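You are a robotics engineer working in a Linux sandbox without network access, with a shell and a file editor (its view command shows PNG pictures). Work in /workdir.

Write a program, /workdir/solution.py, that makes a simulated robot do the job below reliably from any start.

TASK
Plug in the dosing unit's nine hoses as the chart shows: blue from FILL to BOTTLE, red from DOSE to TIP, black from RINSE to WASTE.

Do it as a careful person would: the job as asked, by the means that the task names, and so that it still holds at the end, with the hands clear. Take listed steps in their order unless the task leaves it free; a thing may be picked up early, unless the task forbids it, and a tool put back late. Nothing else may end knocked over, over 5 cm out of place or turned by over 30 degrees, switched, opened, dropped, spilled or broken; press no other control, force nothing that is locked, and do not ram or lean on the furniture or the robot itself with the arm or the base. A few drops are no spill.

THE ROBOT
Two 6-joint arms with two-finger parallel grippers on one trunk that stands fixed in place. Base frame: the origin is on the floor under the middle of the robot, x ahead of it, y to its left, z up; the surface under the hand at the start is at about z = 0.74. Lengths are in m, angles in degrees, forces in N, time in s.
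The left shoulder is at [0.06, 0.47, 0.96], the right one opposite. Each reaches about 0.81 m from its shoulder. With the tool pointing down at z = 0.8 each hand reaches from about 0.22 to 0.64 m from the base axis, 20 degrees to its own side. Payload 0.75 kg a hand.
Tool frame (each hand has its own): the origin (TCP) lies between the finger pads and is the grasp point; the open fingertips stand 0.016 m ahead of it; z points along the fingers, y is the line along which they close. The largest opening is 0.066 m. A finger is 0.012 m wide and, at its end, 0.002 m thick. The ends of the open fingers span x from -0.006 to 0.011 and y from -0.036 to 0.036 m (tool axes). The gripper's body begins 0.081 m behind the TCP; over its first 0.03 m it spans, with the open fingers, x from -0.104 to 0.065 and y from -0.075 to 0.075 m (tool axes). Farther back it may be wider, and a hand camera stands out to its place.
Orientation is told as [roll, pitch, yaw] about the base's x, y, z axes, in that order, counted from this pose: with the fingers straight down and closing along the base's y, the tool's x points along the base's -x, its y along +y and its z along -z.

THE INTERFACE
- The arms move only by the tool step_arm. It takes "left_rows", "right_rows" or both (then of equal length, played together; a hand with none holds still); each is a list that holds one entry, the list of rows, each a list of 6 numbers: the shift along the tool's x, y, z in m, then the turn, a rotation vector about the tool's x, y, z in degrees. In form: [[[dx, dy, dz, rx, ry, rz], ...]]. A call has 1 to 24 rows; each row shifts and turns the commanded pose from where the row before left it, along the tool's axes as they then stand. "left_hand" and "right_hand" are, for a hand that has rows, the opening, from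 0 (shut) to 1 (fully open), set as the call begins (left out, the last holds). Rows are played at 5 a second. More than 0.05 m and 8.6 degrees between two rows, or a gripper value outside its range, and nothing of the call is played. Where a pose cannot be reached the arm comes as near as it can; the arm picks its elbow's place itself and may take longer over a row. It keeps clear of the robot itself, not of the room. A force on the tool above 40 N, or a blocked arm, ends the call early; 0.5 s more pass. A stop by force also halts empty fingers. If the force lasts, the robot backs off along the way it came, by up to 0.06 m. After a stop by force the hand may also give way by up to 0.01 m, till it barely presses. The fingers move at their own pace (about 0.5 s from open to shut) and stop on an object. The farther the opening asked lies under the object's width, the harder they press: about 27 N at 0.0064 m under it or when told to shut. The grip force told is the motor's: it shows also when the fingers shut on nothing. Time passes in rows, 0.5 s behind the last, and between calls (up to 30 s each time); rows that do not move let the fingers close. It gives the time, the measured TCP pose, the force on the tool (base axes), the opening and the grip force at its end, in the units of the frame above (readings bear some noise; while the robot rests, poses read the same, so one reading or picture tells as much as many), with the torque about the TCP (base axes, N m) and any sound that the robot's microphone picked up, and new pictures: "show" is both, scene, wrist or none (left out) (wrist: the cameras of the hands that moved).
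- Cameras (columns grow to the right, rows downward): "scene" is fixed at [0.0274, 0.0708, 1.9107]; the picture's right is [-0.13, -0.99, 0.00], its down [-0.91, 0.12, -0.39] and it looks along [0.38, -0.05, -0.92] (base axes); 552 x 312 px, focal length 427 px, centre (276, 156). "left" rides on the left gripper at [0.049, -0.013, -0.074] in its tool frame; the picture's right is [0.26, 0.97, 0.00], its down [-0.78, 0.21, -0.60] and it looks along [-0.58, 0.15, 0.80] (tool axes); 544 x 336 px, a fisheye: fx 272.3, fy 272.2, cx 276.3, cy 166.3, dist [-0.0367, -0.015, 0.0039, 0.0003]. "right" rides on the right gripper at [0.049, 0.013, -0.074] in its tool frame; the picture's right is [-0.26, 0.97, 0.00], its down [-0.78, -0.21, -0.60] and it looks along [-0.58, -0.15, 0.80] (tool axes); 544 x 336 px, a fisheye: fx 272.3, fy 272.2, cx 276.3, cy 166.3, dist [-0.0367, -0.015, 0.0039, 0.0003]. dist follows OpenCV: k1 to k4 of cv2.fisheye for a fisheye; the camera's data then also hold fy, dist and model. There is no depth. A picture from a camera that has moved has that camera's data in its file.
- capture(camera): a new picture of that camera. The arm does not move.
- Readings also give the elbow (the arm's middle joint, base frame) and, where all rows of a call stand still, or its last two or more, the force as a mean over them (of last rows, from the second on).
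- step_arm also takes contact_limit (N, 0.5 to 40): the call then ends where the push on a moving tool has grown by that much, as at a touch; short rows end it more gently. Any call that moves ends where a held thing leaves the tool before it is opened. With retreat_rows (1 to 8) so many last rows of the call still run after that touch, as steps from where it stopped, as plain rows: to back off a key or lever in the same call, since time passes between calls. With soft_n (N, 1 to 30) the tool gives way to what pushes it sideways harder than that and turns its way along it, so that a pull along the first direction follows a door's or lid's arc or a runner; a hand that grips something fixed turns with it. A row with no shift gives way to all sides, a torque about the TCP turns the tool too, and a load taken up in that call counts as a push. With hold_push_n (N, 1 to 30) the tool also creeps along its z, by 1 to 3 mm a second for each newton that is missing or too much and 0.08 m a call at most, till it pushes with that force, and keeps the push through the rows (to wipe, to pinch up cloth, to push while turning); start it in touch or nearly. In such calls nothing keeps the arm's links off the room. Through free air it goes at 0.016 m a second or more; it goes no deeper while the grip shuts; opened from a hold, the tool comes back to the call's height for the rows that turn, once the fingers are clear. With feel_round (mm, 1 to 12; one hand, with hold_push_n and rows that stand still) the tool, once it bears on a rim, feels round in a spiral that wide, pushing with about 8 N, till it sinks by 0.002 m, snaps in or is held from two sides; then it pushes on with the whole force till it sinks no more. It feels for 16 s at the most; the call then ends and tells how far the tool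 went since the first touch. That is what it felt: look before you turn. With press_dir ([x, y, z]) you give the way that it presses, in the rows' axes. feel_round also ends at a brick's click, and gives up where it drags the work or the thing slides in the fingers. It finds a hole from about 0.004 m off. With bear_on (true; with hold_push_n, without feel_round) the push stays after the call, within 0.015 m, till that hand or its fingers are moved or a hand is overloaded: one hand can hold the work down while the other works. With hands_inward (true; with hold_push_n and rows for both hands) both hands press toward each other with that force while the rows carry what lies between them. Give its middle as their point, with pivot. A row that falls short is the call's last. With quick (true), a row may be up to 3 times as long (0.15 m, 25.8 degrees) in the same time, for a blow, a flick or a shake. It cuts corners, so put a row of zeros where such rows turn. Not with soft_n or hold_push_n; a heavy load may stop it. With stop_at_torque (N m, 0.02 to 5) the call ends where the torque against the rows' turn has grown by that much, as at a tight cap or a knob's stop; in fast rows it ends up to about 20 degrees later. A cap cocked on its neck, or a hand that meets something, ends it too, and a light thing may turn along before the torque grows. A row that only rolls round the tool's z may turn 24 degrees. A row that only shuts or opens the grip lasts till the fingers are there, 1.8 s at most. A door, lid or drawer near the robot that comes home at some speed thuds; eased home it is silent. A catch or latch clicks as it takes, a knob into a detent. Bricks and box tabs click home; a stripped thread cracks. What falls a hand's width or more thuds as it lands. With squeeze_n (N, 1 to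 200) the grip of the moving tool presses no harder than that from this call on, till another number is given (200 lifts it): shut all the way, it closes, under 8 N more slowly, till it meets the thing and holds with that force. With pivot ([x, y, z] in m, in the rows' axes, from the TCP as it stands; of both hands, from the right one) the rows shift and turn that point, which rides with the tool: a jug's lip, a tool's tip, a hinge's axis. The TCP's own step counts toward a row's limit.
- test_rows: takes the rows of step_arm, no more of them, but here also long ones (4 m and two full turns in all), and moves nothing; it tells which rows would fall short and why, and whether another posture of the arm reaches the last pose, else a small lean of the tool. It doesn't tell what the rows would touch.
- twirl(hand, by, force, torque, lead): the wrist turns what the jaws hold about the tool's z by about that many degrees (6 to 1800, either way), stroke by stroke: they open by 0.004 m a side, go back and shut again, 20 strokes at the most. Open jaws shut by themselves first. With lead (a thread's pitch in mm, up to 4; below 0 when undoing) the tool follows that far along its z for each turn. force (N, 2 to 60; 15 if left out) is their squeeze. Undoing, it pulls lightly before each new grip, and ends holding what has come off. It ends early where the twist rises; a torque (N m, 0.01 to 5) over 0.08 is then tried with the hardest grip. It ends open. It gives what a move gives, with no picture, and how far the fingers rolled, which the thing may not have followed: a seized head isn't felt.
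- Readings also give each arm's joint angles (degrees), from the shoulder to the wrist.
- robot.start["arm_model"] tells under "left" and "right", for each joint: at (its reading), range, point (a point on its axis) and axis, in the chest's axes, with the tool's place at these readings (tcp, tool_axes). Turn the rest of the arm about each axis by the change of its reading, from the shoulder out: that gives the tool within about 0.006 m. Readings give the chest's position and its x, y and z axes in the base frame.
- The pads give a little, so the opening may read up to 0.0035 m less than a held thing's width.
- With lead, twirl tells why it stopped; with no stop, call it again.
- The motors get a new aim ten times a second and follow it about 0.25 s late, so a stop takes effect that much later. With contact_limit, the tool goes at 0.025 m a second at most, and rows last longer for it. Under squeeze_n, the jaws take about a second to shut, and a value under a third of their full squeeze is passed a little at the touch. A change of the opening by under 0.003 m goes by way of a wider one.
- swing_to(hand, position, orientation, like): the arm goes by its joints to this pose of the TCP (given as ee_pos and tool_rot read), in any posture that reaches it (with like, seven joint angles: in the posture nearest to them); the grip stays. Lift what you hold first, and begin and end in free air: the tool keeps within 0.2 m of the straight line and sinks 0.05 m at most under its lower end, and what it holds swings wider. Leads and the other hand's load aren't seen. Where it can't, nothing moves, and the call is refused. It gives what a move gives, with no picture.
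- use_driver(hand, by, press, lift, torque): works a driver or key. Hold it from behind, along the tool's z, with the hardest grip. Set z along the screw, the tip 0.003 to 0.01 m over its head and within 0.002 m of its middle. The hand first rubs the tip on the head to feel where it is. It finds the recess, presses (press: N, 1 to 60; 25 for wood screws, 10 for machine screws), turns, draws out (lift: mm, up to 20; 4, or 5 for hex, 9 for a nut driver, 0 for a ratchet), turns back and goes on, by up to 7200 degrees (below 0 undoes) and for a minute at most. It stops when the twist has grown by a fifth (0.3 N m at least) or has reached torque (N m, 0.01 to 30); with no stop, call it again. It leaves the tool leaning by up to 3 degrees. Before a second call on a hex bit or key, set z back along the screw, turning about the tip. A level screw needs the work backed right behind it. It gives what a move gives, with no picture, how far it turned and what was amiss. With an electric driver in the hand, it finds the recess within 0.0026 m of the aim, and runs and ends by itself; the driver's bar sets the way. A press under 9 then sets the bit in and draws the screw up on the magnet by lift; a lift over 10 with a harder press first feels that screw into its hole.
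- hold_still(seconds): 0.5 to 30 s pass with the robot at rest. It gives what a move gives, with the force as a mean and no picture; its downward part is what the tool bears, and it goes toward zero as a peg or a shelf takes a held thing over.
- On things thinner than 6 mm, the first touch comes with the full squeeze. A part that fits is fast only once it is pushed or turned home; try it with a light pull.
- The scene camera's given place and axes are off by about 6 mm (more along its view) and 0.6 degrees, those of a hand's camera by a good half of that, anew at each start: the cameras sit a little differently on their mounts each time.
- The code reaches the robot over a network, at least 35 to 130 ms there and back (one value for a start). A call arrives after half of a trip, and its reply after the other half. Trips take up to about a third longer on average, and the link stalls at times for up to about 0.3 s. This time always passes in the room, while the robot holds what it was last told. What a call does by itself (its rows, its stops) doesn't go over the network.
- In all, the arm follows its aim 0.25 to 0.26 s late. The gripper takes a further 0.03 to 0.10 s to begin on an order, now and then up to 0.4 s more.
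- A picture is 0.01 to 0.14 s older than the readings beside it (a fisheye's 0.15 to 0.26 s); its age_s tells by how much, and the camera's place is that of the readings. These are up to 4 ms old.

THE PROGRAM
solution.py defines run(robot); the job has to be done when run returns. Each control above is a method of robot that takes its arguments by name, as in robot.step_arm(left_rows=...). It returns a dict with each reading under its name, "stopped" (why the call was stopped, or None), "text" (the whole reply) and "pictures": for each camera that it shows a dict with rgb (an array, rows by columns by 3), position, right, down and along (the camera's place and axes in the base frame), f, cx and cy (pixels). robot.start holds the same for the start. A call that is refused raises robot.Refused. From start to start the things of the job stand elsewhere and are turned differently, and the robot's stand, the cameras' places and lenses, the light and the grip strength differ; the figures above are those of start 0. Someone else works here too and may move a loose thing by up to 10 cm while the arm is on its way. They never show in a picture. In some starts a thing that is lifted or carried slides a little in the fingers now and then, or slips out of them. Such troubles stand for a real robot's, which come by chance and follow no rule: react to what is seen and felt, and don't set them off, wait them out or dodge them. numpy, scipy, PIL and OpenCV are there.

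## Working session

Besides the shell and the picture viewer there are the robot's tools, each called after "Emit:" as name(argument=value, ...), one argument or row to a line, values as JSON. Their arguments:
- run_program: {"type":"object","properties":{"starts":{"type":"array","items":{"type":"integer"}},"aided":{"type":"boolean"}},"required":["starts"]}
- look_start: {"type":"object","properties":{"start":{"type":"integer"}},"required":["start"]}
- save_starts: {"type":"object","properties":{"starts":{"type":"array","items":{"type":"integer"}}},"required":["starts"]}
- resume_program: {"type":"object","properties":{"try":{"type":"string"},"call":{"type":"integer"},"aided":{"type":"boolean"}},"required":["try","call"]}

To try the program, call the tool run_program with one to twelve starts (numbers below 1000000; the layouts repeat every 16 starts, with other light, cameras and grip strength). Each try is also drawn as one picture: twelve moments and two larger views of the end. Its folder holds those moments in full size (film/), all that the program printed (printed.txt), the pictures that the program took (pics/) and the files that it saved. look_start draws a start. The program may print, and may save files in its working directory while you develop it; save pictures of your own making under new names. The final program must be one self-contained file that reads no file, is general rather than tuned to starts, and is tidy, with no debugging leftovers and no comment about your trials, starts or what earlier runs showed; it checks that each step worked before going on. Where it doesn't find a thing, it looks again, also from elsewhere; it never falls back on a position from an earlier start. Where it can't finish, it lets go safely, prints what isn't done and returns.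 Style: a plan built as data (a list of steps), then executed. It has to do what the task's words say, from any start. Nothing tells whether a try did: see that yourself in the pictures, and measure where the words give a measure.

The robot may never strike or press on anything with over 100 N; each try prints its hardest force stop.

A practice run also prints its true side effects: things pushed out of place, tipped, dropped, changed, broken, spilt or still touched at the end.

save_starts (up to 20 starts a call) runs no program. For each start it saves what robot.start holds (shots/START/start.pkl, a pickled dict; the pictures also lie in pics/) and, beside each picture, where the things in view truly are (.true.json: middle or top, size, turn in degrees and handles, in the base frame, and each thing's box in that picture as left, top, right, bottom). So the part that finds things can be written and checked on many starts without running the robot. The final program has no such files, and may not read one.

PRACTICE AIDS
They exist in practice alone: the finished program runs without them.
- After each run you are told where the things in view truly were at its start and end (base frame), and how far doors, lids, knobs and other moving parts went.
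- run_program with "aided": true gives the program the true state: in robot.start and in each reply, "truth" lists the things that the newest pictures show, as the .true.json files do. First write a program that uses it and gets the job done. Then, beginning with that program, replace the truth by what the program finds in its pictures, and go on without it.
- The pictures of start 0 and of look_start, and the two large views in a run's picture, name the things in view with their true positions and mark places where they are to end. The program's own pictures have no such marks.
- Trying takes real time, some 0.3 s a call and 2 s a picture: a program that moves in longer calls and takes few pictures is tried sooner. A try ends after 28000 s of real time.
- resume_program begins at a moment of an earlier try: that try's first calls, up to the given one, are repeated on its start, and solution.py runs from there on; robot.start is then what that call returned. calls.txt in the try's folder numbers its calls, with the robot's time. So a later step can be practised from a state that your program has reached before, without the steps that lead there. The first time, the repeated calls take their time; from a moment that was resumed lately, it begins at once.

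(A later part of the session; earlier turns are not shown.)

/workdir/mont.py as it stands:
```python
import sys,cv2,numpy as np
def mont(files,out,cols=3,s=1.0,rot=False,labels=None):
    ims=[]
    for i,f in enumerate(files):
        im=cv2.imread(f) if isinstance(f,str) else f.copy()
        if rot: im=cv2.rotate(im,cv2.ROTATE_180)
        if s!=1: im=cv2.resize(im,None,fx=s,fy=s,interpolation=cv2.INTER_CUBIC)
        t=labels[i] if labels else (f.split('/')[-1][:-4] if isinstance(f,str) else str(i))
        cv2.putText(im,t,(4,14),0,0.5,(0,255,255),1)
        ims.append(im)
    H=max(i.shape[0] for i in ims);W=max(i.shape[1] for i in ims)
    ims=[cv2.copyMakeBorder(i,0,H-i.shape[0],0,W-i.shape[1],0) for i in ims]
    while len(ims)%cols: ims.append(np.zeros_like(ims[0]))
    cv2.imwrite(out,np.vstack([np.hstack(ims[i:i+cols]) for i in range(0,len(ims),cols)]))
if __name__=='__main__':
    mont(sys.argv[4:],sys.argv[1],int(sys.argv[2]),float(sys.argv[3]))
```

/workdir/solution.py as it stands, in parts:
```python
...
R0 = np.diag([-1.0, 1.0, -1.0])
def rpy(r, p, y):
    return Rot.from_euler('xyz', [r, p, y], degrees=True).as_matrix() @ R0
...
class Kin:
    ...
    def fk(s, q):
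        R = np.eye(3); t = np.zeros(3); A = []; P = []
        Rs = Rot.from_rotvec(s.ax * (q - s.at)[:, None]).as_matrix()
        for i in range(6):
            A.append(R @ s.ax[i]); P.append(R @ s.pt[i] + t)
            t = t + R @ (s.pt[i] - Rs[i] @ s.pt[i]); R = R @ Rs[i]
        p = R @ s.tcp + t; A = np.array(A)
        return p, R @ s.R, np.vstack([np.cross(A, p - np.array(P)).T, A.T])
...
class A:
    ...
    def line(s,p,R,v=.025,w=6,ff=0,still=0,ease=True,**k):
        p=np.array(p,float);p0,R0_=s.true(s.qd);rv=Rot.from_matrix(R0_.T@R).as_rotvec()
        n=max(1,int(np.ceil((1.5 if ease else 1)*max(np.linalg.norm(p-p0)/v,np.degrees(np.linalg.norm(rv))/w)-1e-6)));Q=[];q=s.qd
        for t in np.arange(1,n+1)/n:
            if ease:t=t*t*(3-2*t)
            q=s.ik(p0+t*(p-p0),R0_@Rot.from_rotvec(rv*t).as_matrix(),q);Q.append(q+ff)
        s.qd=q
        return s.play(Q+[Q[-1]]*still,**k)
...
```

View /workdir/v/a.png

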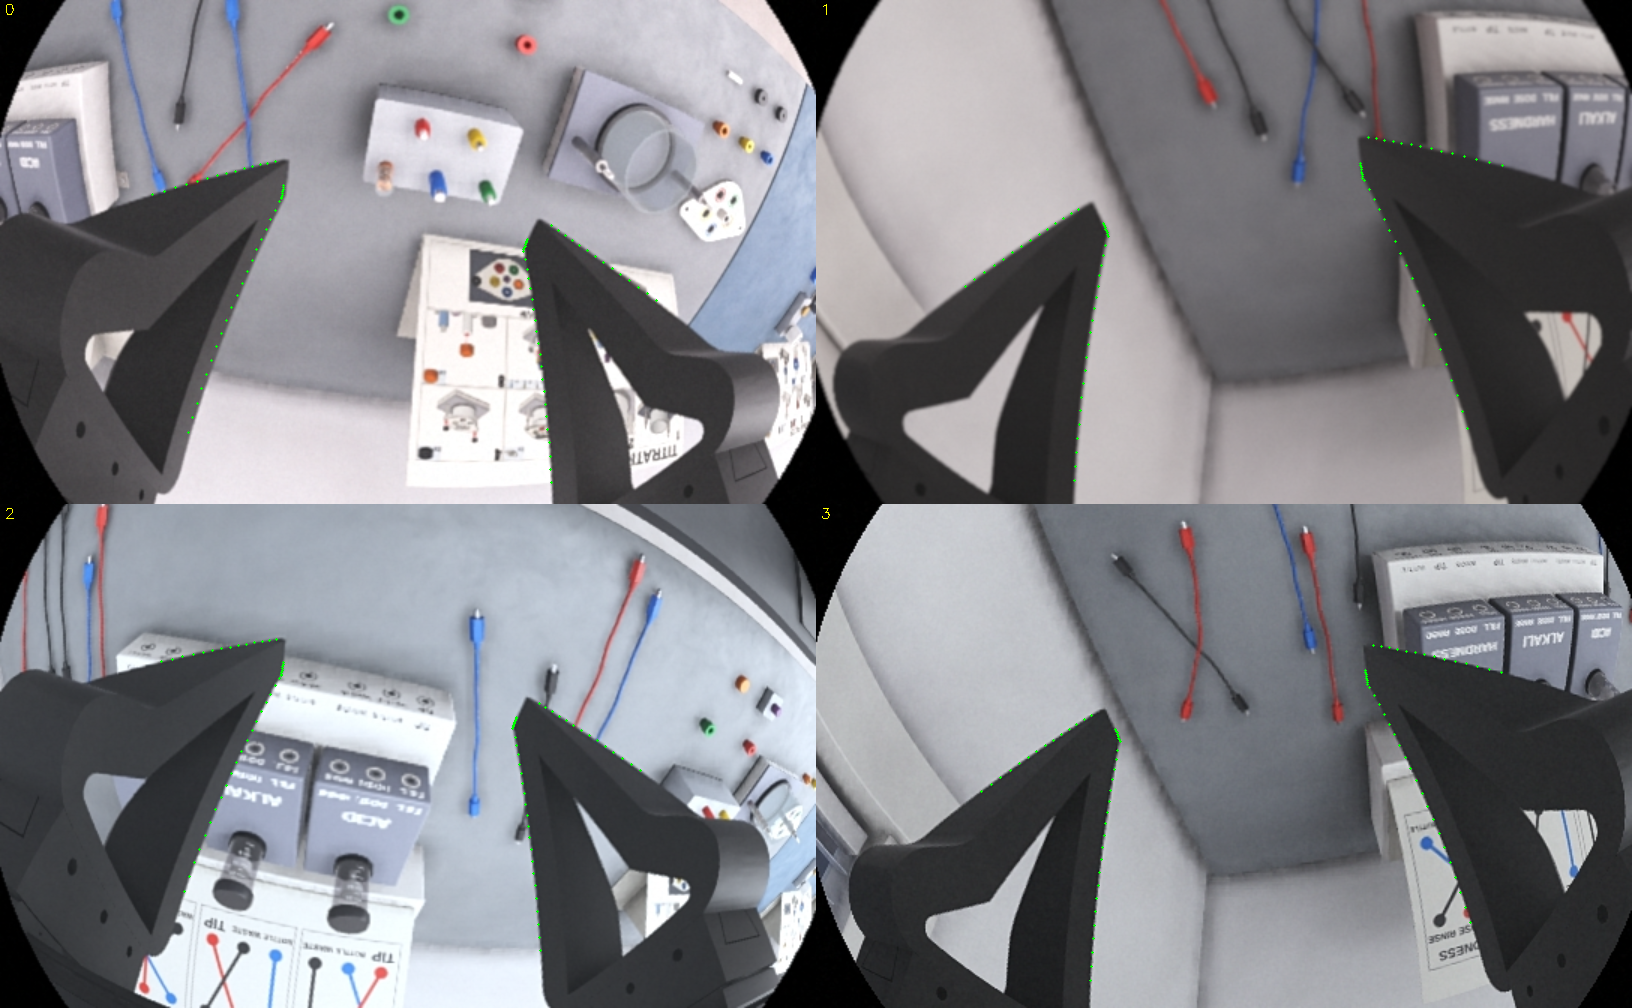

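```bash
mkdir -p /workdir/src && cd /workdir && cat > src/a_geometry.py <<'EOF'
"""Plugs the dosing unit's nine hoses in as its chart shows.

Both arms are first calibrated on the printed rings of the sockets. Then, module by module, each
hose goes into its lower socket and is laid out on the table, and its free plug is fetched from
there to the upper socket. Lengths are in m and angles in radians; a pose is a 4 x 4 matrix.
"""
from dataclasses import dataclass

import cv2
import numpy as np
from scipy import ndimage
from scipy.optimize import least_squares
from scipy.spatial.transform import Rotation

DEG = np.pi / 180
X, Y, Z = np.eye(3)
TABLE = 0.74
COLOURS = ("blue", "red", "black")
MODULES = ("ACID", "ALKALI", "HARDNESS")

# The unit's frame: origin at the middle lower socket, x into the face, y to the left, z up.
# Sockets 0 to 8 are the lower ones from left to right, 9 to 17 the upper ones.
SOCKETS = np.array([[0.055 * row, 0.116 * (1 - module) + 0.034 * (1 - column), 0.056 * row]
                    for row in (0, 1) for module in range(3) for column in range(3)])
SOCKET_HEIGHT = 0.034
RING = 0.008
UNIT_BOXES = np.array([[[0.0, -0.182, -0.04], [0.24, 0.182, 0.024]],
                       [[0.055, -0.172, 0.0], [0.2, 0.172, 0.08]],
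                       [[0.24, -0.21, -0.04], [0.5, 0.21, 0.4]]]
                      + [[[0.12, y - 0.018, 0.0], [0.16, y + 0.018, 0.18]] for y in (-0.116, 0, 0.116)])


class Trouble(Exception):
    """A step did not work out."""


# ---------------------------------------------------------------- geometry

def frame(place=(0, 0, 0), turn=(0, 0, 0)):
    """The pose with this origin and rotation vector."""
    pose = np.eye(4)
    pose[:3, :3] = cv2.Rodrigues(np.array(turn, float))[0]
    pose[:3, 3] = place
    return pose


def inverse(pose):
    return np.linalg.inv(pose)


def carried(pose, points):
    return np.asarray(points) @ pose[:3, :3].T + pose[:3, 3]


def difference(start, end):
    """Shift and rotation vector from one pose to another, in the axes of the first."""
    step = inverse(start) @ end
    return np.r_[step[:3, 3], Rotation.from_matrix(step[:3, :3]).as_rotvec()]


def shifted(pose, shift):
    return frame(shift) @ pose


def heading(pose):
    return np.arctan2(pose[1, 0], pose[0, 0])


def wrapped(angle):
    return (angle + np.pi) % (2 * np.pi) - np.pi


def norm(vectors):
    return np.linalg.norm(vectors, axis=-1)


def direction(vectors):
    return vectors / (norm(vectors)[..., None] + 1e-12)


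def tool_pose(place, yaw=0.0, tilt=0.0, roll=0.0):
    """Fingers down, then tilted forward, rolled about the forward line and turned about z."""
    return frame(place, yaw * Z) @ frame(turn=roll * X) @ frame(turn=(np.pi - tilt) * Y)


def box_distance(points, boxes):
    """The distance of each point from the nearest box; negative inside one."""
    outside = np.maximum(boxes[:, 0] - points[..., None, :], points[..., None, :] - boxes[:, 1])
    return (norm(np.maximum(outside, 0)) + np.minimum(outside.max(-1), 0)).min(-1)


class Camera:
    """A fisheye picture with the pose that it was taken from."""

    def __init__(self, picture, pose):
        self.picture, self.pose = picture, pose
        self.eye = pose[:3, 3]
        self.focal = np.array([picture["f"], picture["fy"]])
        self.centre = np.array([picture["cx"], picture["cy"]])
        self.size = np.array(picture["rgb"].shape[1::-1])

    def at(self, pose):
        return Camera(self.picture, pose)

    def seen_from(self, pose):
        return self.at(inverse(pose) @ self.pose)

    def nudged(self, change):
        return self.at(self.pose @ frame(change[:3], change[3:]))

    def stretch(self, angle):
        square, k = angle * angle, self.picture["dist"]
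        return 1 + square * (k[0] + square * (k[1] + square * (k[2] + square * k[3])))

    def project(self, points):
        local = (np.asarray(points) - self.eye) @ self.pose[:3, :3]
        radius = np.hypot(local[..., 0], local[..., 1]) + 1e-12
        angle = np.minimum(np.arctan2(radius, local[..., 2]), 1.5)
        return local[..., :2] * (angle * self.stretch(angle) / radius)[..., None] * self.focal + self.centre

    def ray(self, pixels):
        flat = (np.asarray(pixels, float) - self.centre) / self.focal
        angle = radius = norm(flat)[..., None]
        for _ in range(6):
            angle = radius / self.stretch(angle)
        return np.concatenate([direction(flat) * np.sin(angle), np.cos(angle)], -1) @ self.pose[:3, :3].T

    def on_level(self, pixels, height):
        ray = self.ray(pixels)
        return self.eye + ray * ((height - self.eye[2]) / ray[..., 2])[..., None]

    def shows(self, pixels, margin=3):
        inside = ((pixels > margin) & (pixels < self.size - 1 - margin)).all(-1)
        return inside & (norm((pixels - self.centre) / self.focal) < 0.98)

    def edge_normals(self, points, tangents, outward):
        """Pixels of points on edges, and the edges' outward normals in the picture."""
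        pixels = self.project(points)
        along = self.project(points + 1e-4 * direction(tangents)) - pixels
        normals = direction(along[..., ::-1] * [1, -1])
        side = ((self.project(points + 1e-3 * outward) - pixels) * normals).sum(-1)
        return pixels, normals * np.sign(side)[..., None]

    def layer(self, name):
        """Log brightness, or how strongly each pixel shows a hose colour."""
        if name not in self.picture:
            rgb = self.picture["rgb"].astype(np.float32)
            if name in ("red", "blue"):
                own = 0 if name == "red" else 2
                self.picture[name] = (rgb[..., own] - (rgb[..., 1] + rgb[..., 2 - own]) / 2) / 100
            else:
                self.picture[name] = np.log(rgb.mean(2) + 10) * (-1 if name == "black" else 1)
        return self.picture[name]

    def slopes(self, name, blur):
        key = (name, blur)
        if key not in self.picture:
            self.picture[key] = np.dstack([ndimage.gaussian_filter(self.layer(name), blur, order=order)
                                           for order in ((0, 1), (1, 0))])
        return self.picture[key]

    def sample(self, name, points):
        return sample(self.layer(name), self.project(points))


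def sample(image, pixels):
    pixels = np.asarray(pixels, np.float32)
    rows = pixels.reshape(-1, pixels.shape[-2], 2)
    values = cv2.remap(image, rows, None, cv2.INTER_LINEAR, borderMode=cv2.BORDER_REPLICATE)
    return values.reshape(pixels.shape[:-1] + image.shape[2:])


def grid(middle, across, down, half_width, half_height, step):
    """A raster of points on a plane, to resample a picture on."""
    columns, rows = (np.arange(-round(half / step), round(half / step) + 1) * step
                     for half in (half_width, half_height))
    return middle + columns[None, :, None] * across + rows[:, None, None] * down


def peak(profiles):
    """Place (in samples from the middle) and height of each row's maximum; height 0 at its ends."""
    rows, count = np.arange(len(profiles)), profiles.shape[1]
    best = profiles.argmax(1)
    inner = best.clip(1, count - 2)
    before, here, after = (profiles[rows, inner + k] for k in (-1, 0, 1))
    fine = (0.5 * (before - after) / np.minimum(before - 2 * here + after, -1e-9)).clip(-1, 1)
    return inner + fine - (count - 1) / 2, np.where(best == inner, here, 0)


def fall_profiles(image, pixels, normals, reach):
    """How fast the image falls off along each normal, in half pixels up to reach either way."""
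    offsets = np.arange(-reach - 3, reach + 3.01, 0.5)
    values = sample(image, pixels[:, None] + normals[:, None] * offsets[:, None])
    return -2 * ndimage.gaussian_filter1d(values, 1.5, axis=1, order=1)[:, 6:-6]


def maxima(score, size, least):
    """Rows and columns of the local maxima above least, the highest first."""
    rows, columns = np.nonzero((score == ndimage.maximum_filter(score, size)) & (score > least))
    return sorted(zip(rows, columns), key=lambda at: -score[at])


EOF
cat > src/b_arm.py <<'EOF'
# ---------------------------------------------------------------- the arms

JOINTS = [0, 1, 3, 4, 5, 6]
LIMITS = np.array([[-170, 170], [-98, 66], [16, 172], [-170, 170], [13, 120], [-171, 171]]) * DEG
FULL_GAP = 0.066
ROW_SHIFT, ROW_TURN, CALL_ROWS = 0.034, 7 * DEG, 24
# Averaging a path over one swing of a hanging hose (in rows) leaves the hose at rest.
SMOOTHING = np.array([0.8, 1, 1, 1, 0.8]) / 4.6


class Arm:
    """One arm. Its joint angles are the true ones: the readings plus the calibrated offsets."""

    def __init__(self, robot, side):
        self.robot, self.side = robot, side
        self.sign = 1 if side == "left" else -1
        model = robot.start["arm_model"][side]
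        points, angles = np.array(model["point"]), np.radians(model["at"])
        upper = points[3] - points[1]
        self.shoulder = points[1] + robot.start["chest position"]
        self.upper, self.fore = norm(upper), norm(points[5] - points[3])
        self.hand = norm(np.array(model["tcp"]) - points[5])
        self.crank = np.arctan2(upper @ [np.cos(angles[0]), np.sin(angles[0]), 0], upper[2]) - angles[1]
        self.offsets = np.zeros(6)
        self.note(robot.start)
        picture = robot.start["pictures"][side]
        seen = frame(picture["position"])
        seen[:3, :3] = Rotation.from_matrix(np.array([picture[k] for k in ("right", "down", "along")]).T).as_matrix()
        self.mount = inverse(self.pose()) @ seen
        self.aim, self.synced = self.reading, False
        # How far the aim must lead each joint while it turns down (row 0) and up (row 1).
        self.lead = np.array([[-0.15, -1.5, -0.7, 0, 0, 0], [0.15, -0.25, 0.05, 0, 0, 0]]) * DEG
        self.way = np.zeros(6, int)
        self.sounds = []

    def note(self, reply):
        self.reply = reply
        told = frame(reply[self.side + "_ee_pos"])
        told[:3, :3] = Rotation.from_euler("xyz", reply[self.side + "_tool_rot"], degrees=True).as_matrix()
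        near = np.radians(reply[self.side + "_joint angles"])[JOINTS]
        exact = self.solve(told @ frame(turn=np.pi * Y))
        self.reading = near if exact is None or np.abs(exact - near).max() > 2 * DEG else exact
        self.gap = reply[self.side + "_finger_gap"]
        self.force = np.array(reply[self.side + "_ft_force"])

    @property
    def joints(self):
        return self.reading + self.offsets

    def links(self, q):
        """Elbow, wrist and the forearm's frame."""
        base = frame(self.shoulder, q[0] * Z)
        elbow = carried(base @ frame(turn=(q[1] + self.crank) * Y), self.upper * Z)
        forearm = frame(elbow, q[0] * Z) @ frame(turn=(q[1] + q[2]) * Y) @ frame(self.fore * Z)
        return elbow, forearm[:3, 3], forearm

    def pose(self, q=None):
        q = self.joints if q is None else q
        wrist = frame(turn=q[3] * Z) @ frame(turn=q[4] * Y) @ frame(self.hand * Z, q[5] * Z)
        return self.links(q)[2] @ wrist

    def jacobian(self, q):
        """How the grasp point moves with each joint."""
        place = self.pose(q)[:3, 3]
        return np.array([self.pose(q + 1e-6 * unit)[:3, 3] - place for unit in np.eye(6)]).T / 1e-6

    def solve(self, pose):
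        """The joint angles for a pose, elbow up and wrist bent down; None if it is too far."""
        reach = carried(pose, -self.hand * Z) - self.shoulder
        cosine = (reach @ reach - self.upper ** 2 - self.fore ** 2) / (2 * self.upper * self.fore)
        if abs(cosine) > 1:
            return None
        bend = np.arccos(cosine)
        inner = np.arctan2(self.fore * np.sin(bend), self.upper + self.fore * cosine)
        lift = np.arctan2(np.hypot(*reach[:2]), reach[2]) - inner - self.crank
        q = np.array([np.arctan2(reach[1], reach[0]), lift, bend + self.crank, 0, 0, 0])
        rest = self.links(q)[2][:3, :3].T @ pose[:3, :3]
        q[3:] = (np.arctan2(rest[1, 2], rest[0, 2]), np.arccos(rest[2, 2].clip(-1, 1)),
                 np.arctan2(rest[2, 1], -rest[2, 0]))
        return q

    def margin(self, pose):
        """How far the joints stay from their limits in a pose; negative if it can't be taken."""
        q = self.solve(pose)
        if q is None:
            return -np.pi
        spare = np.minimum(q - self.offsets - LIMITS[:, 0], LIMITS[:, 1] - q + self.offsets)
        return min(spare.min(), (q[2] - self.crank - 14 * DEG) / 2)

    def reaches(self, pose):
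        return self.margin(pose) >= 0

    def path(self, poses):
        """Joint angles along straight lines through the poses; the wrist's joints turn evenly."""
        path = [self.joints]
        for pose in poses:
            start, end = path[-1], self.solve(pose)
            if self.margin(pose) < -4 * DEG:
                raise Trouble("a pose is out of reach")
            first, last = self.pose(start)[:3, 3], pose[:3, 3]
            count = int(max(norm(last - first) / 0.012, np.abs(end - start).max() / (4 * DEG))) + 1
            for share in np.arange(1, count) / count:
                q = start + share * (end - start)
                slope = self.jacobian(q)[:, :3]
                for _ in range(3):
                    miss = first + share * (last - first) - self.pose(q)[:3, 3]
                    q[:3] += np.linalg.solve(slope.T @ slope + 2e-4 * np.eye(3), slope.T @ miss)
                    q[2] = max(q[2], self.crank + 10 * DEG)
                path.append(q)
            path.append(end)
        return np.array(path)

    def move(self, *poses, pace=1.0, gap=None, look=False):
        """Goes through the poses in free air; gives a picture from the end if asked."""
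        path = self.path(poses)
        places = [self.pose(q) for q in path]
        steps = np.array([difference(a, b) for a, b in zip(places, places[1:])])
        cost = np.max([norm(steps[:, :3]) / (ROW_SHIFT * pace), norm(steps[:, 3:]) / ROW_TURN,
                       np.abs(np.diff(path, axis=0)).max(1) / (10 * DEG)], 0)
        clock = np.r_[0, np.cumsum(cost + 1e-9)]
        calls = int(clock[-1] / (CALL_ROWS - len(SMOOTHING) - 1)) + 1
        for call in range(calls):
            times = clock[-1] / calls * (call + np.linspace(0, 1, int(clock[-1] / calls) + 2))
            if len(times) > 3:
                times = np.convolve(np.pad(times, len(SMOOTHING) - 1, "edge"), SMOOTHING, "valid")
            rows = np.array([np.interp(times[1:], clock, column) for column in path.T]).T
            self.follow(rows, gap, look and call == calls - 1)
        return self.camera() if look else None

    def follow(self, rows, gap, look):
        """Plays joint angles, leading each joint by what its friction needs, and learns that lead."""
        lead, way, last = self.aim - self.reading, self.way.copy(), self.joints
        aims, columns = [], np.arange(6)
        driven = np.zeros(6, bool)
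        for q in rows:
            wanted = (q > last).astype(int)
            turning = np.abs(q - last) > np.where(wanted == way, 0.01, 0.12) * DEG
            way, last = np.where(turning, wanted, way), np.where(turning, q, last)
            driven |= turning
            lead = np.where(turning, self.lead[way, columns], lead)
            aims.append(last - self.offsets + lead)
        self.play(aims + aims[-1:] * (look and len(aims) > 2), gap, look)
        change = np.where(driven, self.aim - self.reading - self.lead[way, columns], 0)
        self.lead[way, columns] += change
        self.lead[1 - way, columns] += change * np.where(columns > 2, 1, 0.5 * (way == self.way))
        self.lead[1 - way, columns] += np.maximum(self.lead[0] - self.lead[1], 0) * (1 - 2 * way)
        self.way = way

    def play(self, aims, gap=None, look=False):
        """Sends aims (joint angles as they are read) as rows."""
        rows, last = [], self.pose(self.aim)
        for aim in aims:
            pose = self.pose(aim)
            step = difference(last, pose)
            count = int(max(norm(step[:3]) / 0.049, norm(step[3:]) / (8.5 * DEG))) + 1
            for left in range(count, 0, -1):
                step = difference(last, pose) / left
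                rows.append([*map(float, step[:3]), *map(float, step[3:] / DEG)])
                last = last @ frame(step[:3], step[3:])
        self.aim = aims[-1]
        for first in range(0, len(rows), CALL_ROWS):
            order = {self.side + "_rows": [rows[first:first + CALL_ROWS]]}
            if gap is not None:
                order[self.side + "_hand"] = gap / FULL_GAP
            if look and first + CALL_ROWS >= len(rows):
                order["show"] = "wrist"
            self.call(self.robot.step_arm, **order)

    def call(self, control, **order):
        try:
            self.note(control(**order))
        except self.robot.Refused as refusal:
            self.aim, self.synced = self.reading, False
            raise Trouble(f"the {self.side} arm refused: {refusal}") from refusal
        self.sounds += [line for line in self.reply["text"].splitlines() if line.startswith("heard")]
        if self.reply["stopped"] or "out of reach" in self.reply["text"]:
            self.aim, self.synced = self.reading, False
            raise Trouble(f"the {self.side} arm stopped: {self.reply['stopped'] or 'out of reach'}")

    def swing(self, pose):
        """Goes to a pose in free air by the joints, which also makes the aim known exactly."""
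        aim = self.solve(pose) - self.offsets
        told = self.pose(aim)
        angles = Rotation.from_matrix((told @ frame(turn=np.pi * Y))[:3, :3]).as_euler("xyz", degrees=True)
        self.call(self.robot.swing_to, hand=self.side, position=told[:3, 3].tolist(),
                  orientation=angles.tolist(), like=np.insert(aim / DEG, 2, 0).tolist())
        self.aim, self.synced = aim, True

    def grip(self, gap, look=False):
        self.play([self.aim] * 3, gap, look)
        return self.camera() if look else None

    def camera(self):
        """The hand camera's picture at the present pose, in the base frame."""
        pictures = self.reply.get("pictures") or {}
        if self.side not in pictures:
            pictures = self.robot.capture(camera=self.side)["pictures"]
        return Camera(dict(pictures[self.side]), self.pose() @ self.mount)


EOF
cat > src/c_calibration.py <<'EOF'
# ---------------------------------------------------------------- calibration

# Straight pieces of the open fingers' outline as the right camera sees it (tool frame, mm).
FINGER_EDGES = np.array([[[-0.7, 32.7, 12.1], [-16.8, 36.8, -43.9]], [[-1.0, 32.8, 14.0], [2.9, 32.6, 14.0]],
                         [[9.4, 35.2, 13.2], [16.1, 49.1, -19.9]], [[-2.7, -32.9, 12.7], [-19.0, -36.0, -43.4]],
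                         [[-1.2, -31.8, 14.3], [2.7, -31.4, 14.3]], [[9.0, -35.3, 13.2], [16.1, -48.5, -20.1]]]) / 1000
MOUNT_SPREAD = np.array([0.004] * 3 + [0.3 * DEG] * 3)
AROUND = np.array([[0, np.cos(a), np.sin(a)] for a in np.arange(32) * np.pi / 16])


def fit_mount(arm, cameras):
    """Where the hand camera sits, from the open fingers' outline: pose and whitening matrix."""
    picture = dict(cameras[0].picture, light=np.mean([camera.layer("light") for camera in cameras], 0))
    nominal = Camera(picture, arm.mount)
    edges = FINGER_EDGES * [1, -arm.sign, 1]
    shares = [np.linspace(0, 1, count)[:, None] for count in (20, 8, 14) * 2]
    points = np.vstack([a + share * (b - a) for (a, b), share in zip(edges, shares)])
    tangents = np.vstack([0 * share + b - a for (a, b), share in zip(edges, shares)])
    core = np.c_[np.full(len(points), 0.002), 0.04 * np.sign(points[:, 1]), np.full(len(points), -0.012)]
    _, normals = nominal.edge_normals(points, tangents, direction(points - core))
    span = np.arange(-0.012, 0.0121, 0.001)
    shifts = np.stack(np.meshgrid(span, span, span), -1).reshape(-1, 3)
    rise = (sample(nominal.slopes("light", 2.0), nominal.project(points - shifts[:, None])) * normals).sum(-1)
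    change = np.r_[shifts[np.tanh(rise / 0.08).sum(1).argmax()] @ arm.mount[:3, :3], 0, 0, 0]
    for reach in (5, 3, 2):
        pixels, normals = nominal.nudged(change).edge_normals(points, tangents, direction(points - core))
        offsets, strength = peak(-fall_profiles(picture["light"], pixels, normals, reach))
        good, found = strength > 0.06, pixels + normals * offsets[:, None] / 2

        def misses(x):
            off = ((nominal.nudged(x).project(points) - found) * normals).sum(1)
            return np.r_[off[good] / 0.6, x / MOUNT_SPREAD / 2]

        fit = least_squares(misses, change, loss="soft_l1", x_scale=MOUNT_SPREAD)
        change = fit.x
    if (np.abs(fit.fun[:-6]) < 1.5).sum() < 0.6 * len(points):
        return arm.mount, np.diag(1 / MOUNT_SPREAD)
    return nominal.nudged(change).pose, whitening(fit.jac, 0.0003, 0.05 * DEG)


def whitening(jacobian, shift, turn):
    """The matrix that weighs a pose's error by a fit's own spread plus a least spread."""
    spread = np.linalg.inv(jacobian.T @ jacobian) + np.diag([shift ** 2] * 3 + [turn ** 2] * 3)
    return np.linalg.cholesky(np.linalg.inv(spread)).T


def ring_match(camera, points, step, upper):
    """How much each point of a raster on the unit's face looks like an empty socket."""
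    radius = norm(grid(np.zeros(3), Y, Z, 0.0105, 0.0105, step / 4))
    ring, hole = np.abs(radius - RING) < 0.001, radius < 0.0033
    pattern = (ring - 0.4 * hole if upper else -0.5 * ring - hole).astype(np.float32)
    blur = 0.9 * norm(points.mean((0, 1)) - camera.eye) / camera.focal[0] / (step / 4)
    pattern = cv2.GaussianBlur(pattern, (0, 0), blur)[len(radius) // 2 % 4::4, len(radius) // 2 % 4::4]
    match = cv2.matchTemplate(camera.sample("light", points), pattern, cv2.TM_CCOEFF_NORMED)
    return np.pad(match, len(pattern) // 2) * camera.shows(camera.project(points), 8)


def find_unit(camera):
    """The unit's rough pose from the row of lower sockets, or None."""
    best, row = (6.5, None), SOCKETS[:9, 1]
    for distance in (0.36, 0.43, 0.52):
        points = grid([distance, camera.eye[1], TABLE + SOCKET_HEIGHT], Y, Z, 0.36, 0.11, 0.001)
        match = ring_match(camera, points, 0.001, False)
        spots = maxima(match, 9, 0.55)[:30]
        if len(spots) < 6:
            continue
        places = camera.on_level(camera.project([points[at] for at in spots]), TABLE + SOCKET_HEIGHT)
        for a, b in np.argwhere(places[:, None, 1] > places[:, 1] + 0.1):
            span = places[a] - places[b]
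            for i, j in np.argwhere(np.abs((row[:, None] - row) / norm(span) - 1) < 0.15):
                expected = places[b] + span * ((row - row[j]) / (row[i] - row[j]))[:, None]
                miss = norm(expected[:, None] - places).min(1)
                score = np.exp(-(miss / 0.004) ** 2).sum()
                if score > best[0] and abs(span[0]) < 0.6 * span[1]:
                    best = score, frame(expected[4], np.arctan2(-span[0], span[1]) * Z)
    return best[1]


def ring_edges(camera, sockets, reach):
    """Points on the printed rings: on the model, in the picture, and the normals there."""
    step = 0.0002
    radii = RING + np.arange(-round(reach / step) - 10, round(reach / step) + 11) * step
    middles = np.repeat(SOCKETS[sockets], len(AROUND), 0)
    outward = np.tile(AROUND, (len(sockets), 1))
    values = camera.sample("light", middles[:, None] + outward[:, None] * radii[:, None])
    values = ndimage.gaussian_filter1d(values, 1.5, axis=1) * np.where(middles[:, 2:] > 0, 1, -1)
    inner, outer = values[:, 10:-10] - values[:, :-20], values[:, 10:-10] - values[:, 20:]
    offsets, strength = peak(inner + outer)
    at = (np.arange(len(middles)), (inner + outer).argmax(1))
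    found = middles + outward * (RING + offsets * step)[:, None]
    pixels, normals = camera.edge_normals(found, np.cross(outward, X), outward)
    scale = ((camera.project(found + 0.001 * outward) - pixels) * normals).sum(1)
    good = (np.minimum(inner[at], outer[at]) > np.maximum(0.05, 0.31 * strength)) & (strength > 0)
    good = (good & (scale > 0.6) & camera.shows(pixels)).reshape(len(sockets), -1)
    good = (good & (good.sum(1, keepdims=True) >= 10)).ravel()
    return (middles + RING * outward)[good], pixels[good], normals[good]


def track_rings(camera, sockets, windows, spread):
    """Refines a camera's pose in the unit's frame on these empty sockets: the fit, or None."""
    change, spread = np.zeros(6), np.repeat(spread, 3)
    sockets = [k for k in sockets if camera.shows(camera.project(SOCKETS[k]), 8)]
    for window in windows:
        moved, pairs = camera.nudged(change), []
        for k in sockets:
            points = grid(SOCKETS[k], Y, Z, window + 0.011, window + 0.011, 0.0005)
            match = ring_match(moved, points, 0.0005, k > 8)
            if match.max() > 0.55:
                pairs.append((SOCKETS[k], moved.project(points[np.unravel_index(match.argmax(), match.shape)])))
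        if not pairs:
            return None
        points, pixels = map(np.array, zip(*pairs))
        change = least_squares(lambda x: np.r_[(camera.nudged(x).project(points) - pixels).ravel(), x / spread],
                               change, loss="cauchy", f_scale=2, x_scale=spread).x
    for reach in (0.002, 0.001):
        points, pixels, normals = ring_edges(camera.nudged(change), sockets, reach) if sockets else ([],) * 3
        if len(points) < 14:
            return None
        fit = least_squares(
            lambda x: np.r_[((camera.nudged(x).project(points) - pixels) * normals).sum(1) / 0.4, x / spread],
            change, loss="soft_l1", x_scale=spread)
        change = fit.x
    return fit if np.median(np.abs(fit.fun[:-6])) < 0.9 else None


class Calibration:
    """Finds the joints' offsets, the cameras' mounts and the unit's pose from sightings of rings."""

    def __init__(self, arms):
        self.arms, self.unit, self.sightings = arms, None, []
        self.mounts = {arm: (arm.mount, np.diag(1 / MOUNT_SPREAD)) for arm in arms}

    def add(self, arm, camera, fit):
        pose = camera.nudged(fit.x).pose
        self.sightings.append((arm, arm.reading, pose, whitening(fit.jac, 0.0004, 0.1 * DEG)))

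    def unpack(self, x):
        parts = {arm: (part[:6], self.mounts[arm][0] @ frame(part[6:9], part[9:]))
                 for arm, part in zip(self.arms, x[4:].reshape(-1, 12))}
        return frame(x[:3], x[3] * Z), parts

    def misses(self, x):
        unit, parts = self.unpack(x)
        misses = [[(x[2] - TABLE - SOCKET_HEIGHT) / 0.002]]
        for arm, part in zip(self.arms, x[4:].reshape(-1, 12)):
            misses += [part[:6] / (2 * DEG), self.mounts[arm][1] @ part[6:]]
        for arm, reading, seen, weight in self.sightings:
            offsets, mount = parts[arm]
            miss = weight @ difference(unit @ seen, arm.pose(reading + offsets) @ mount)
            misses.append(miss / (1 + miss @ miss / 25) ** 0.25)
        return np.concatenate(misses)

    def update(self):
        x = np.r_[self.unit[:3, 3], heading(self.unit)]
        for arm in self.arms:
            x = np.r_[x, arm.offsets, difference(self.mounts[arm][0], arm.mount)]
        self.fit = least_squares(self.misses, x, x_scale=0.01, ftol=1e-4, max_nfev=20)
        self.unit, parts = self.unpack(self.fit.x)
        for arm, (offsets, mount) in parts.items():
            arm.offsets, arm.mount = offsets, mount


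EOF
cat > dev/harness.py <<'EOF'


# ==== development harness
import pickle as _pickle, time as _time, traceback as _tb, os as _os
np.set_printoptions(linewidth=220, suppress=True, precision=2)
_LOG = []; _NOTES = []
class _Logged:
    def __init__(s, robot):
        s._r = robot; s.start = robot.start; s.Refused = robot.Refused; _LOG.append(('start', {}, robot.start))
    def __getattr__(s, name):
        def call(**k):
            o = getattr(s._r, name)(**k); _LOG.append((name, k, o)); return o
        return call
def _say(*a):
    t = [o['time'] for _, _, o in _LOG if 'time' in o][-1]
    _OUT.write(f'[{len(_LOG)-1} {t}] ' + ' '.join(str(np.round(x, 2)) if isinstance(x, (float, np.ndarray)) else str(x) for x in a) + '\n'); _OUT.flush()
def _keep(kind, **k): _NOTES.append((kind, len(_LOG) - 1, k))
_run = run
def run(robot):
    global _OUT
    _OUT = open('dbg.txt', 'w'); t = _time.time()
    try: _run(_Logged(robot))
    except BaseException:
        _OUT.write(_tb.format_exc()); raise
    finally:
        _say('wall', _time.time() - t, 'cpu', _time.process_time())
        for _, _, o in _LOG:
            for p in (o.get('pictures') or {}).values():
                if 'rgb' in p: p['png'] = cv2.imencode('.png', p.pop('rgb'))[1]
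        _pickle.dump((_LOG, _NOTES), open('log.pkl', 'wb'))
EOF
cat > dev/ld.py <<'EOF'
import pickle,cv2,sys,glob,numpy as np,types
np.set_printoptions(linewidth=220,suppress=True,precision=2)
sys.path.insert(0,'/workdir')
from mont import mont
def src():
    m=types.ModuleType('S');sys.modules['S']=m;m._say=lambda *a:None;m._keep=lambda *a,**k:None
    exec(compile(''.join(open(f).read() for f in sorted(glob.glob('/workdir/src/*.py'))),'src','exec'),m.__dict__);return m
def load(run,pics=True):
    L,N=pickle.load(open(glob.glob(f'/workdir/runs/{run}*')[0]+'/log.pkl','rb'))
    if pics:
        for _,_,o in L:
            for p in (o.get('pictures') or {}).values(): p['rgb']=cv2.imdecode(p.pop('png'),1)
    return L,N
EOF
cat > dev/g1.py <<'EOF'
def run(robot):
    arms=[Arm(robot,s) for s in ('left','right')];cal=Calibration(arms)
    park=lambda a:tool_pose([.34,.44*a.sign,1.08])
    for a in arms: a.swing(park(a))
    for a in arms[::-1]:
        s=a.sign
        cams=[a.move(tool_pose([.29,-.04+.1*s,.97],tilt=22*DEG,yaw=-s*15*DEG),look=True)]
        U=find_unit(cams[0]);_keep('first',side=a.side,pose=cams[0].pose);_say(a.side,'unit',None if U is None else (U[:3,3]*1000,heading(U)/DEG))
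        if cal.unit is None: cal.unit=U
        c=cams[0].seen_from(U);fit=track_rings(c,range(18),(.014,.005),(.02,.06));_say(len(fit.fun),fit.x*1000)
        cal.add(a,c,fit);cal.update()
        for p,yaw,tilt,roll in (([-.09,.1,.13],0,10,0),([-.07,.15,.06],-35,15,15),([-.06,.04,.06],25,20,-15),([-.04,.12,.035],0,25,0),([.0,.12,.11],10,0,-20),([-.1,.25,.14],-50,25,0)):
            P=cal.unit@tool_pose(np.array(p)*[1,s,1],yaw*s*DEG,tilt*DEG,roll*s*DEG)
            if not a.reaches(P): _say('skip',p,a.margin(P)/DEG);continue
            cam=a.move(P,look=True);cams.append(cam);c=cam.seen_from(cal.unit);fit=track_rings(c,range(18),(.014,.005),(.01,.04))
            _keep('cal',side=a.side,pose=c.pose)
            _say(p,'err',difference(P,a.pose())*1000,None if fit is None else (len(fit.fun),fit.x*1000))
            if fit is not None: cal.add(a,c,fit)
            if len(cams)==3: cal.mounts[a]=fit_mount(a,cams);_say('mount',difference(a.mount,cal.mounts[a][0])*1000)
            cal.update();_say('  off',a.offsets/DEG,cal.fit.x[4:].reshape(2,12)[arms.index(a),6:]*1000,cal.unit[:3,3]*1000,heading(cal.unit)/DEG,cal.fit.cost)
        for x,y in ((-.13,.26),(.1,.26),(.1,.42),(-.13,.42),(-.13,.08)):
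            pt=carried(cal.unit,[x,y*s,-.034])
            for tilt in (-12,0,12,24):
                P=tool_pose([0,0,0],tilt=tilt*DEG);c=cams[0].at(P@a.mount);r=c.ray([276,100]);P=shifted(P,pt+r*.26/r[2]-c.eye)
                if a.reaches(P): break
            cam=a.move(P,look=True);_keep('survey',side=a.side,pose=cam.pose,unit=cal.unit);_say('survey',x,y,tilt,difference(P,a.pose())*1000,a.lead/DEG)
        a.move(park(a))
    a.swing(shifted(a.pose(),[.002,0,0]));_say(a.reply['text'][-300:],(a.aim-a.reading)/DEG)
    robot.capture(camera='scene');_keep('end',unit=cal.unit)
EOF
cat src/*.py dev/g1.py dev/harness.py > solution.py; python3 - <<'EOF'
import sys;sys.path.insert(0,'dev')
from ld import *
S=src();from base import *
o=pickle.load(open('shots/0/start.pkl','rb'));r=types.SimpleNamespace(start=o)
for h in ('left','right'):
    a=S.Arm(r,h);K=Kin(o['arm_model'][h]);print(a.upper,a.fore,a.hand,a.crank/S.DEG,a.reading/S.DEG,o[h+'_joint angles'],a.mount*1000,sep='\n')
    for q in np.random.uniform(.3,1.2,(3,6)): print((a.pose(q)[:3,3]-K.fk(q)[0])*1000,np.abs(a.pose(q)[:3,:3]-K.fk(q)[1]).max()*57,a.solve(a.pose(q))-q)
print(S.tool_pose([0,0,0],.3,.2,.1)[:3,:3]-rpy(0,0,np.degrees(.3))@R0@Rot.from_euler('yx',[-.2,.1]).as_matrix()@R0)
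L=pickle.load(open('runs/003_start0/log.pkl','rb'));a=S.Arm(r,'right');import time
for i in (1,2,3,12):
    a.note(L[i][2]);c=a.camera();t=time.time();U=S.find_unit(c);print(a.pose()[:3,3],None if U is None else (U[:3,3]*1000,S.heading(U)/S.DEG),time.time()-t)
    if U is not None: f=S.track_rings(c.seen_from(U),range(18),(.014,.005),(.02,.06));print(len(f.fun),f.x*1000,time.time()-t)
G,XX=pickle.load(open('v/fing.pkl','rb'))
for i in range(16):
    r=types.SimpleNamespace(start=pickle.load(open(f'shots/{i}/start.pkl','rb')))
    for k,h in enumerate(('left','right')):
        a=S.Arm(r,h);t=time.time();m,w=S.fit_mount(a,[a.camera()]);print(i,h,(m[:3,3]-a.mount[:3,3])*1000,XX[2*i+k,3:]*1000,np.sqrt(np.diag(np.linalg.inv(w.T@w)))*1000,round(time.time()-t,2))
EOF
```

```text
0.30580709605893713
0.2999826995011545
0.19972293308481126
11.229242418657352
[-0.18 -3.64 88.3   0.1  96.13 -0.17]
[0.1, -3.6, 0.0, 88.3, -0.1, 96.2, 0.1]
[[ 256.71 -775.15 -577.27   47.84]
 [ 966.49  206.59  152.39  -12.67]
 [   1.13 -597.04  802.21  -74.36]
 [   0.      0.      0.   1000.  ]]
[   0.07 1247.22    0.03] 105.48337577249971 [ 0.  0. -0. -0.  0.  0.]
[   0.06 1313.43    0.  ] 80.89378904322365 [ 0.  0. -0. -0.  0.  0.]
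[  0.07 592.27   0.03] 112.43453291168377 [ 0.  0. -0. -0.  0.  0.]
0.3058014061445761
0.30004492996882987
0.1997242849530322
11.22552945207075
[ 6.37  1.26 81.56  0.2  98.07  6.4 ]
[6.4, 1.3, 0.0, 81.5, 0.2, 98.1, 6.4]
[[-255.91 -774.48 -578.52   47.96]
 [ 966.7  -204.55 -153.79   13.13]
 [   0.77 -598.61  801.04  -73.73]
 [   0.      0.      0.   1000.  ]]
[-0.01  0.11 -0.04] 0.06163751265375059 [-0. -0.  0.  0. -0. -0.]
[-0.01  0.14 -0.  ] 0.055265961832719146 [ 0. -0.  0. -0.  0.  0.]
[ 0.02  0.13 -0.03] 0.05475325814773391 [-0.  0. -0. -0.  0.  0.]
[[ 0.  0.  0.]
 [ 0.  0.  0.]
 [-0.  0. -0.]]
[ 0.3  -0.25  0.98] (array([407.02, -71.73, 774.  ]), np.float64(-1.555278850615357)) 0.17802953720092773
140 [  3.29   0.17  -9.98 -12.74 -14.77  -8.98] 0.2946157455444336
[ 0.36 -0.08  0.92] (array([414.32, -85.24, 774.  ]), np.float64(-2.247174811646265)) 0.1316521167755127
418 [ -0.02  -7.07  -8.46 -44.27   1.83   2.81] 0.23093628883361816
[ 0.38 -0.08  0.85] (array([420.05, -87.05, 774.  ]), np.float64(-2.751032118893028)) 0.11932945251464844
369 [  0.34  -5.74  -3.97 -39.73  -1.24   2.08] 0.22550201416015625
[ 0.35 -0.19  0.94] None 0.11867618560791016
0 left [ 5.23 -0.89  1.55] [ 5.1  -0.05  2.38] [0.41 0.39 0.34 2.94 2.88 1.46] 0.23
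0 right [-1.61  0.58  5.52] [-1.43  0.6   4.94] [0.38 0.37 0.33 2.63 2.54 1.33] 0.15
1 left [ 1.48 -0.64 -4.72] [ 1.58 -0.66 -5.26] [0.4  0.4  0.34 2.9  2.67 1.38] 0.14
1 right [-1.07 -3.53  1.34] [-0.87 -3.67  0.89] [0.39 0.38 0.33 2.76 2.71 1.37] 0.14
2 left [0. 0. 0.] [ 0.14 -2.48 -1.7 ] [4.   4.   4.   5.24 5.24 5.24] 0.14
2 right [-1.64  1.47  4.7 ] [-1.34  1.56  4.15] [0.39 0.39 0.34 2.92 2.74 1.48] 0.14
3 left [0. 0. 0.] [ 2.05  1.52 -5.  ] [4.   4.   4.   5.24 5.24 5.24] 0.14
3 right [-0.05 -0.49  4.04] [ 0.09 -0.21  3.67] [0.4  0.38 0.33 2.81 2.79 1.43] 0.14
4 left [0. 0. 0.] [1.7  6.43 6.28] [4.   4.   4.   5.24 5.24 5.24] 0.14
4 right [-0.49 -0.85  2.81] [-0.36 -0.78  2.63] [0.39 0.38 0.33 2.9  2.7  1.39] 0.14
5 left [-6.34  0.2   5.44] [-6.47  0.64  4.81] [0.37 0.36 0.32 2.6  2.42 1.28] 0.13
5 right [ 3.08 -2.39 -3.05] [ 3.39 -2.4  -4.07] [0.42 0.42 0.35 3.08 3.04 1.61] 0.14
6 left [0. 0. 0.] [ 4.67  2.45 -2.9 ] [4.   4.   4.   5.24 5.24 5.24] 0.13
6 right [-2.63  0.68 -0.71] [-2.35  0.77 -1.03] [0.39 0.39 0.33 2.94 2.69 1.37] 0.14
7 left [-1.13  1.18  6.26] [-0.99  1.11  5.87] [0.38 0.36 0.33 2.59 2.53 1.31] 0.13
7 right [-0.62  2.02  1.19] [-0.48  2.23  0.77] [0.4  0.39 0.33 2.95 2.74 1.41] 0.2
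8 left [0. 0. 0.] [-3.32 -0.61  1.64] [4.   4.   4.   5.24 5.24 5.24] 0.13
8 right [ 1.71 -0.09  4.01] [ 1.89 -0.12  3.38] [0.41 0.39 0.34 3.03 2.93 1.49] 0.14
9 left [ 0.8   1.45 -1.19] [ 0.95  1.38 -1.4 ] [0.4  0.39 0.33 2.84 2.7  1.38] 0.13
9 right [-0.72  0.61 -3.54] [-0.48  0.7  -3.75] [0.4  0.4  0.33 3.05 2.67 1.42] 0.13
10 left [0. 0. 0.] [-5.02 -0.94  2.8 ] [4.   4.   4.   5.24 5.24 5.24] 0.13
10 right [ 2.71 -1.6  -2.66] [ 2.83 -1.39 -2.92] [0.42 0.41 0.34 3.06 2.92 1.48] 0.14
11 left [0. 0. 0.] [ 4.36 -2.5   2.34] [4.   4.   4.   5.24 5.24 5.24] 0.13
11 right [-3.68 -2.91  8.12] [-3.63 -2.83  7.8 ] [0.37 0.36 0.32 2.57 2.55 1.29] 0.13
12 left [0. 0. 0.] [ 1.63 -0.87 -5.29] [4.   4.   4.   5.24 5.24 5.24] 0.14
12 right [-1.73 -0.68 -4.46] [-1.61 -0.51 -4.74] [0.41 0.42 0.34 3.19 2.85 1.44] 0.14
13 left [0. 0. 0.] [-1.17  1.01  0.74] [4.   4.   4.   5.24 5.24 5.24] 0.13
13 right [ 0.08 -2.17 -1.32] [ 0.26 -2.13 -1.84] [0.39 0.39 0.33 2.91 2.67 1.39] 0.13
14 left [-0.82 -1.51  3.11] [-0.78 -1.47  2.65] [0.38 0.37 0.33 2.67 2.55 1.33] 0.14
14 right [-2.73  1.14 -0.18] [-2.64  1.22 -0.54] [0.38 0.38 0.33 2.75 2.53 1.34] 0.14
15 left [0. 0. 0.] [ 2.01 -0.39  1.19] [4.   4.   4.   5.24 5.24 5.24] 0.15
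15 right [ 3.98  4.2  -5.39] [ 4.15  4.36 -5.64] [0.43 0.42 0.35 3.24 3.01 1.55] 0.13
```

```bash
cd /workdir && python3 - <<'EOF'
import sys;sys.path.insert(0,'dev')
from ld import *
S=src()
o=pickle.load(open('shots/2/start.pkl','rb'));print(o['arm_model']['left']);print(o['left_joint angles'])
EOF
```

```text
{'at': [64.33, 42.08, 0.0, 29.37, 0.02, 109.52, 63.98], 'range': [[-175.0, 175.0], [-104.0, 70.0], [0.0, 0.0], [2.0, 178.0], [-175.0, 175.0], [-105.0, 126.0], [-175.0, 175.0]], 'point': [[0.06, 0.47, -0.048], [0.06, 0.47, 0.0], [0.06, 0.47, 0.0], [0.1662, 0.249, 0.1828], [0.2484, 0.0781, 0.2464], [0.2894, -0.0074, 0.2782], [0.2886, -0.0058, 0.1735]], 'axis': [[0.0, 0.0, -1.0], [0.9013, 0.4332, 0.0], [0.0, 0.0, 0.0], [0.9013, 0.4332, 0.0], [-0.4107, 0.8544, -0.3183], [0.9014, 0.4331, -0.0004], [0.0076, -0.015, 0.9999]], 'slides': [False, False, False, False, False, False, False], 'tcp': [0.288, -0.0044, 0.0785], 'tool_axes': [[-1.0, 0.0055, 0.0069], [0.0056, 0.9999, 0.015], [-0.0068, 0.015, -0.9999]]}
[64.3, 42.1, 0.0, 29.4, 0.0, 109.5, 64.0]
```

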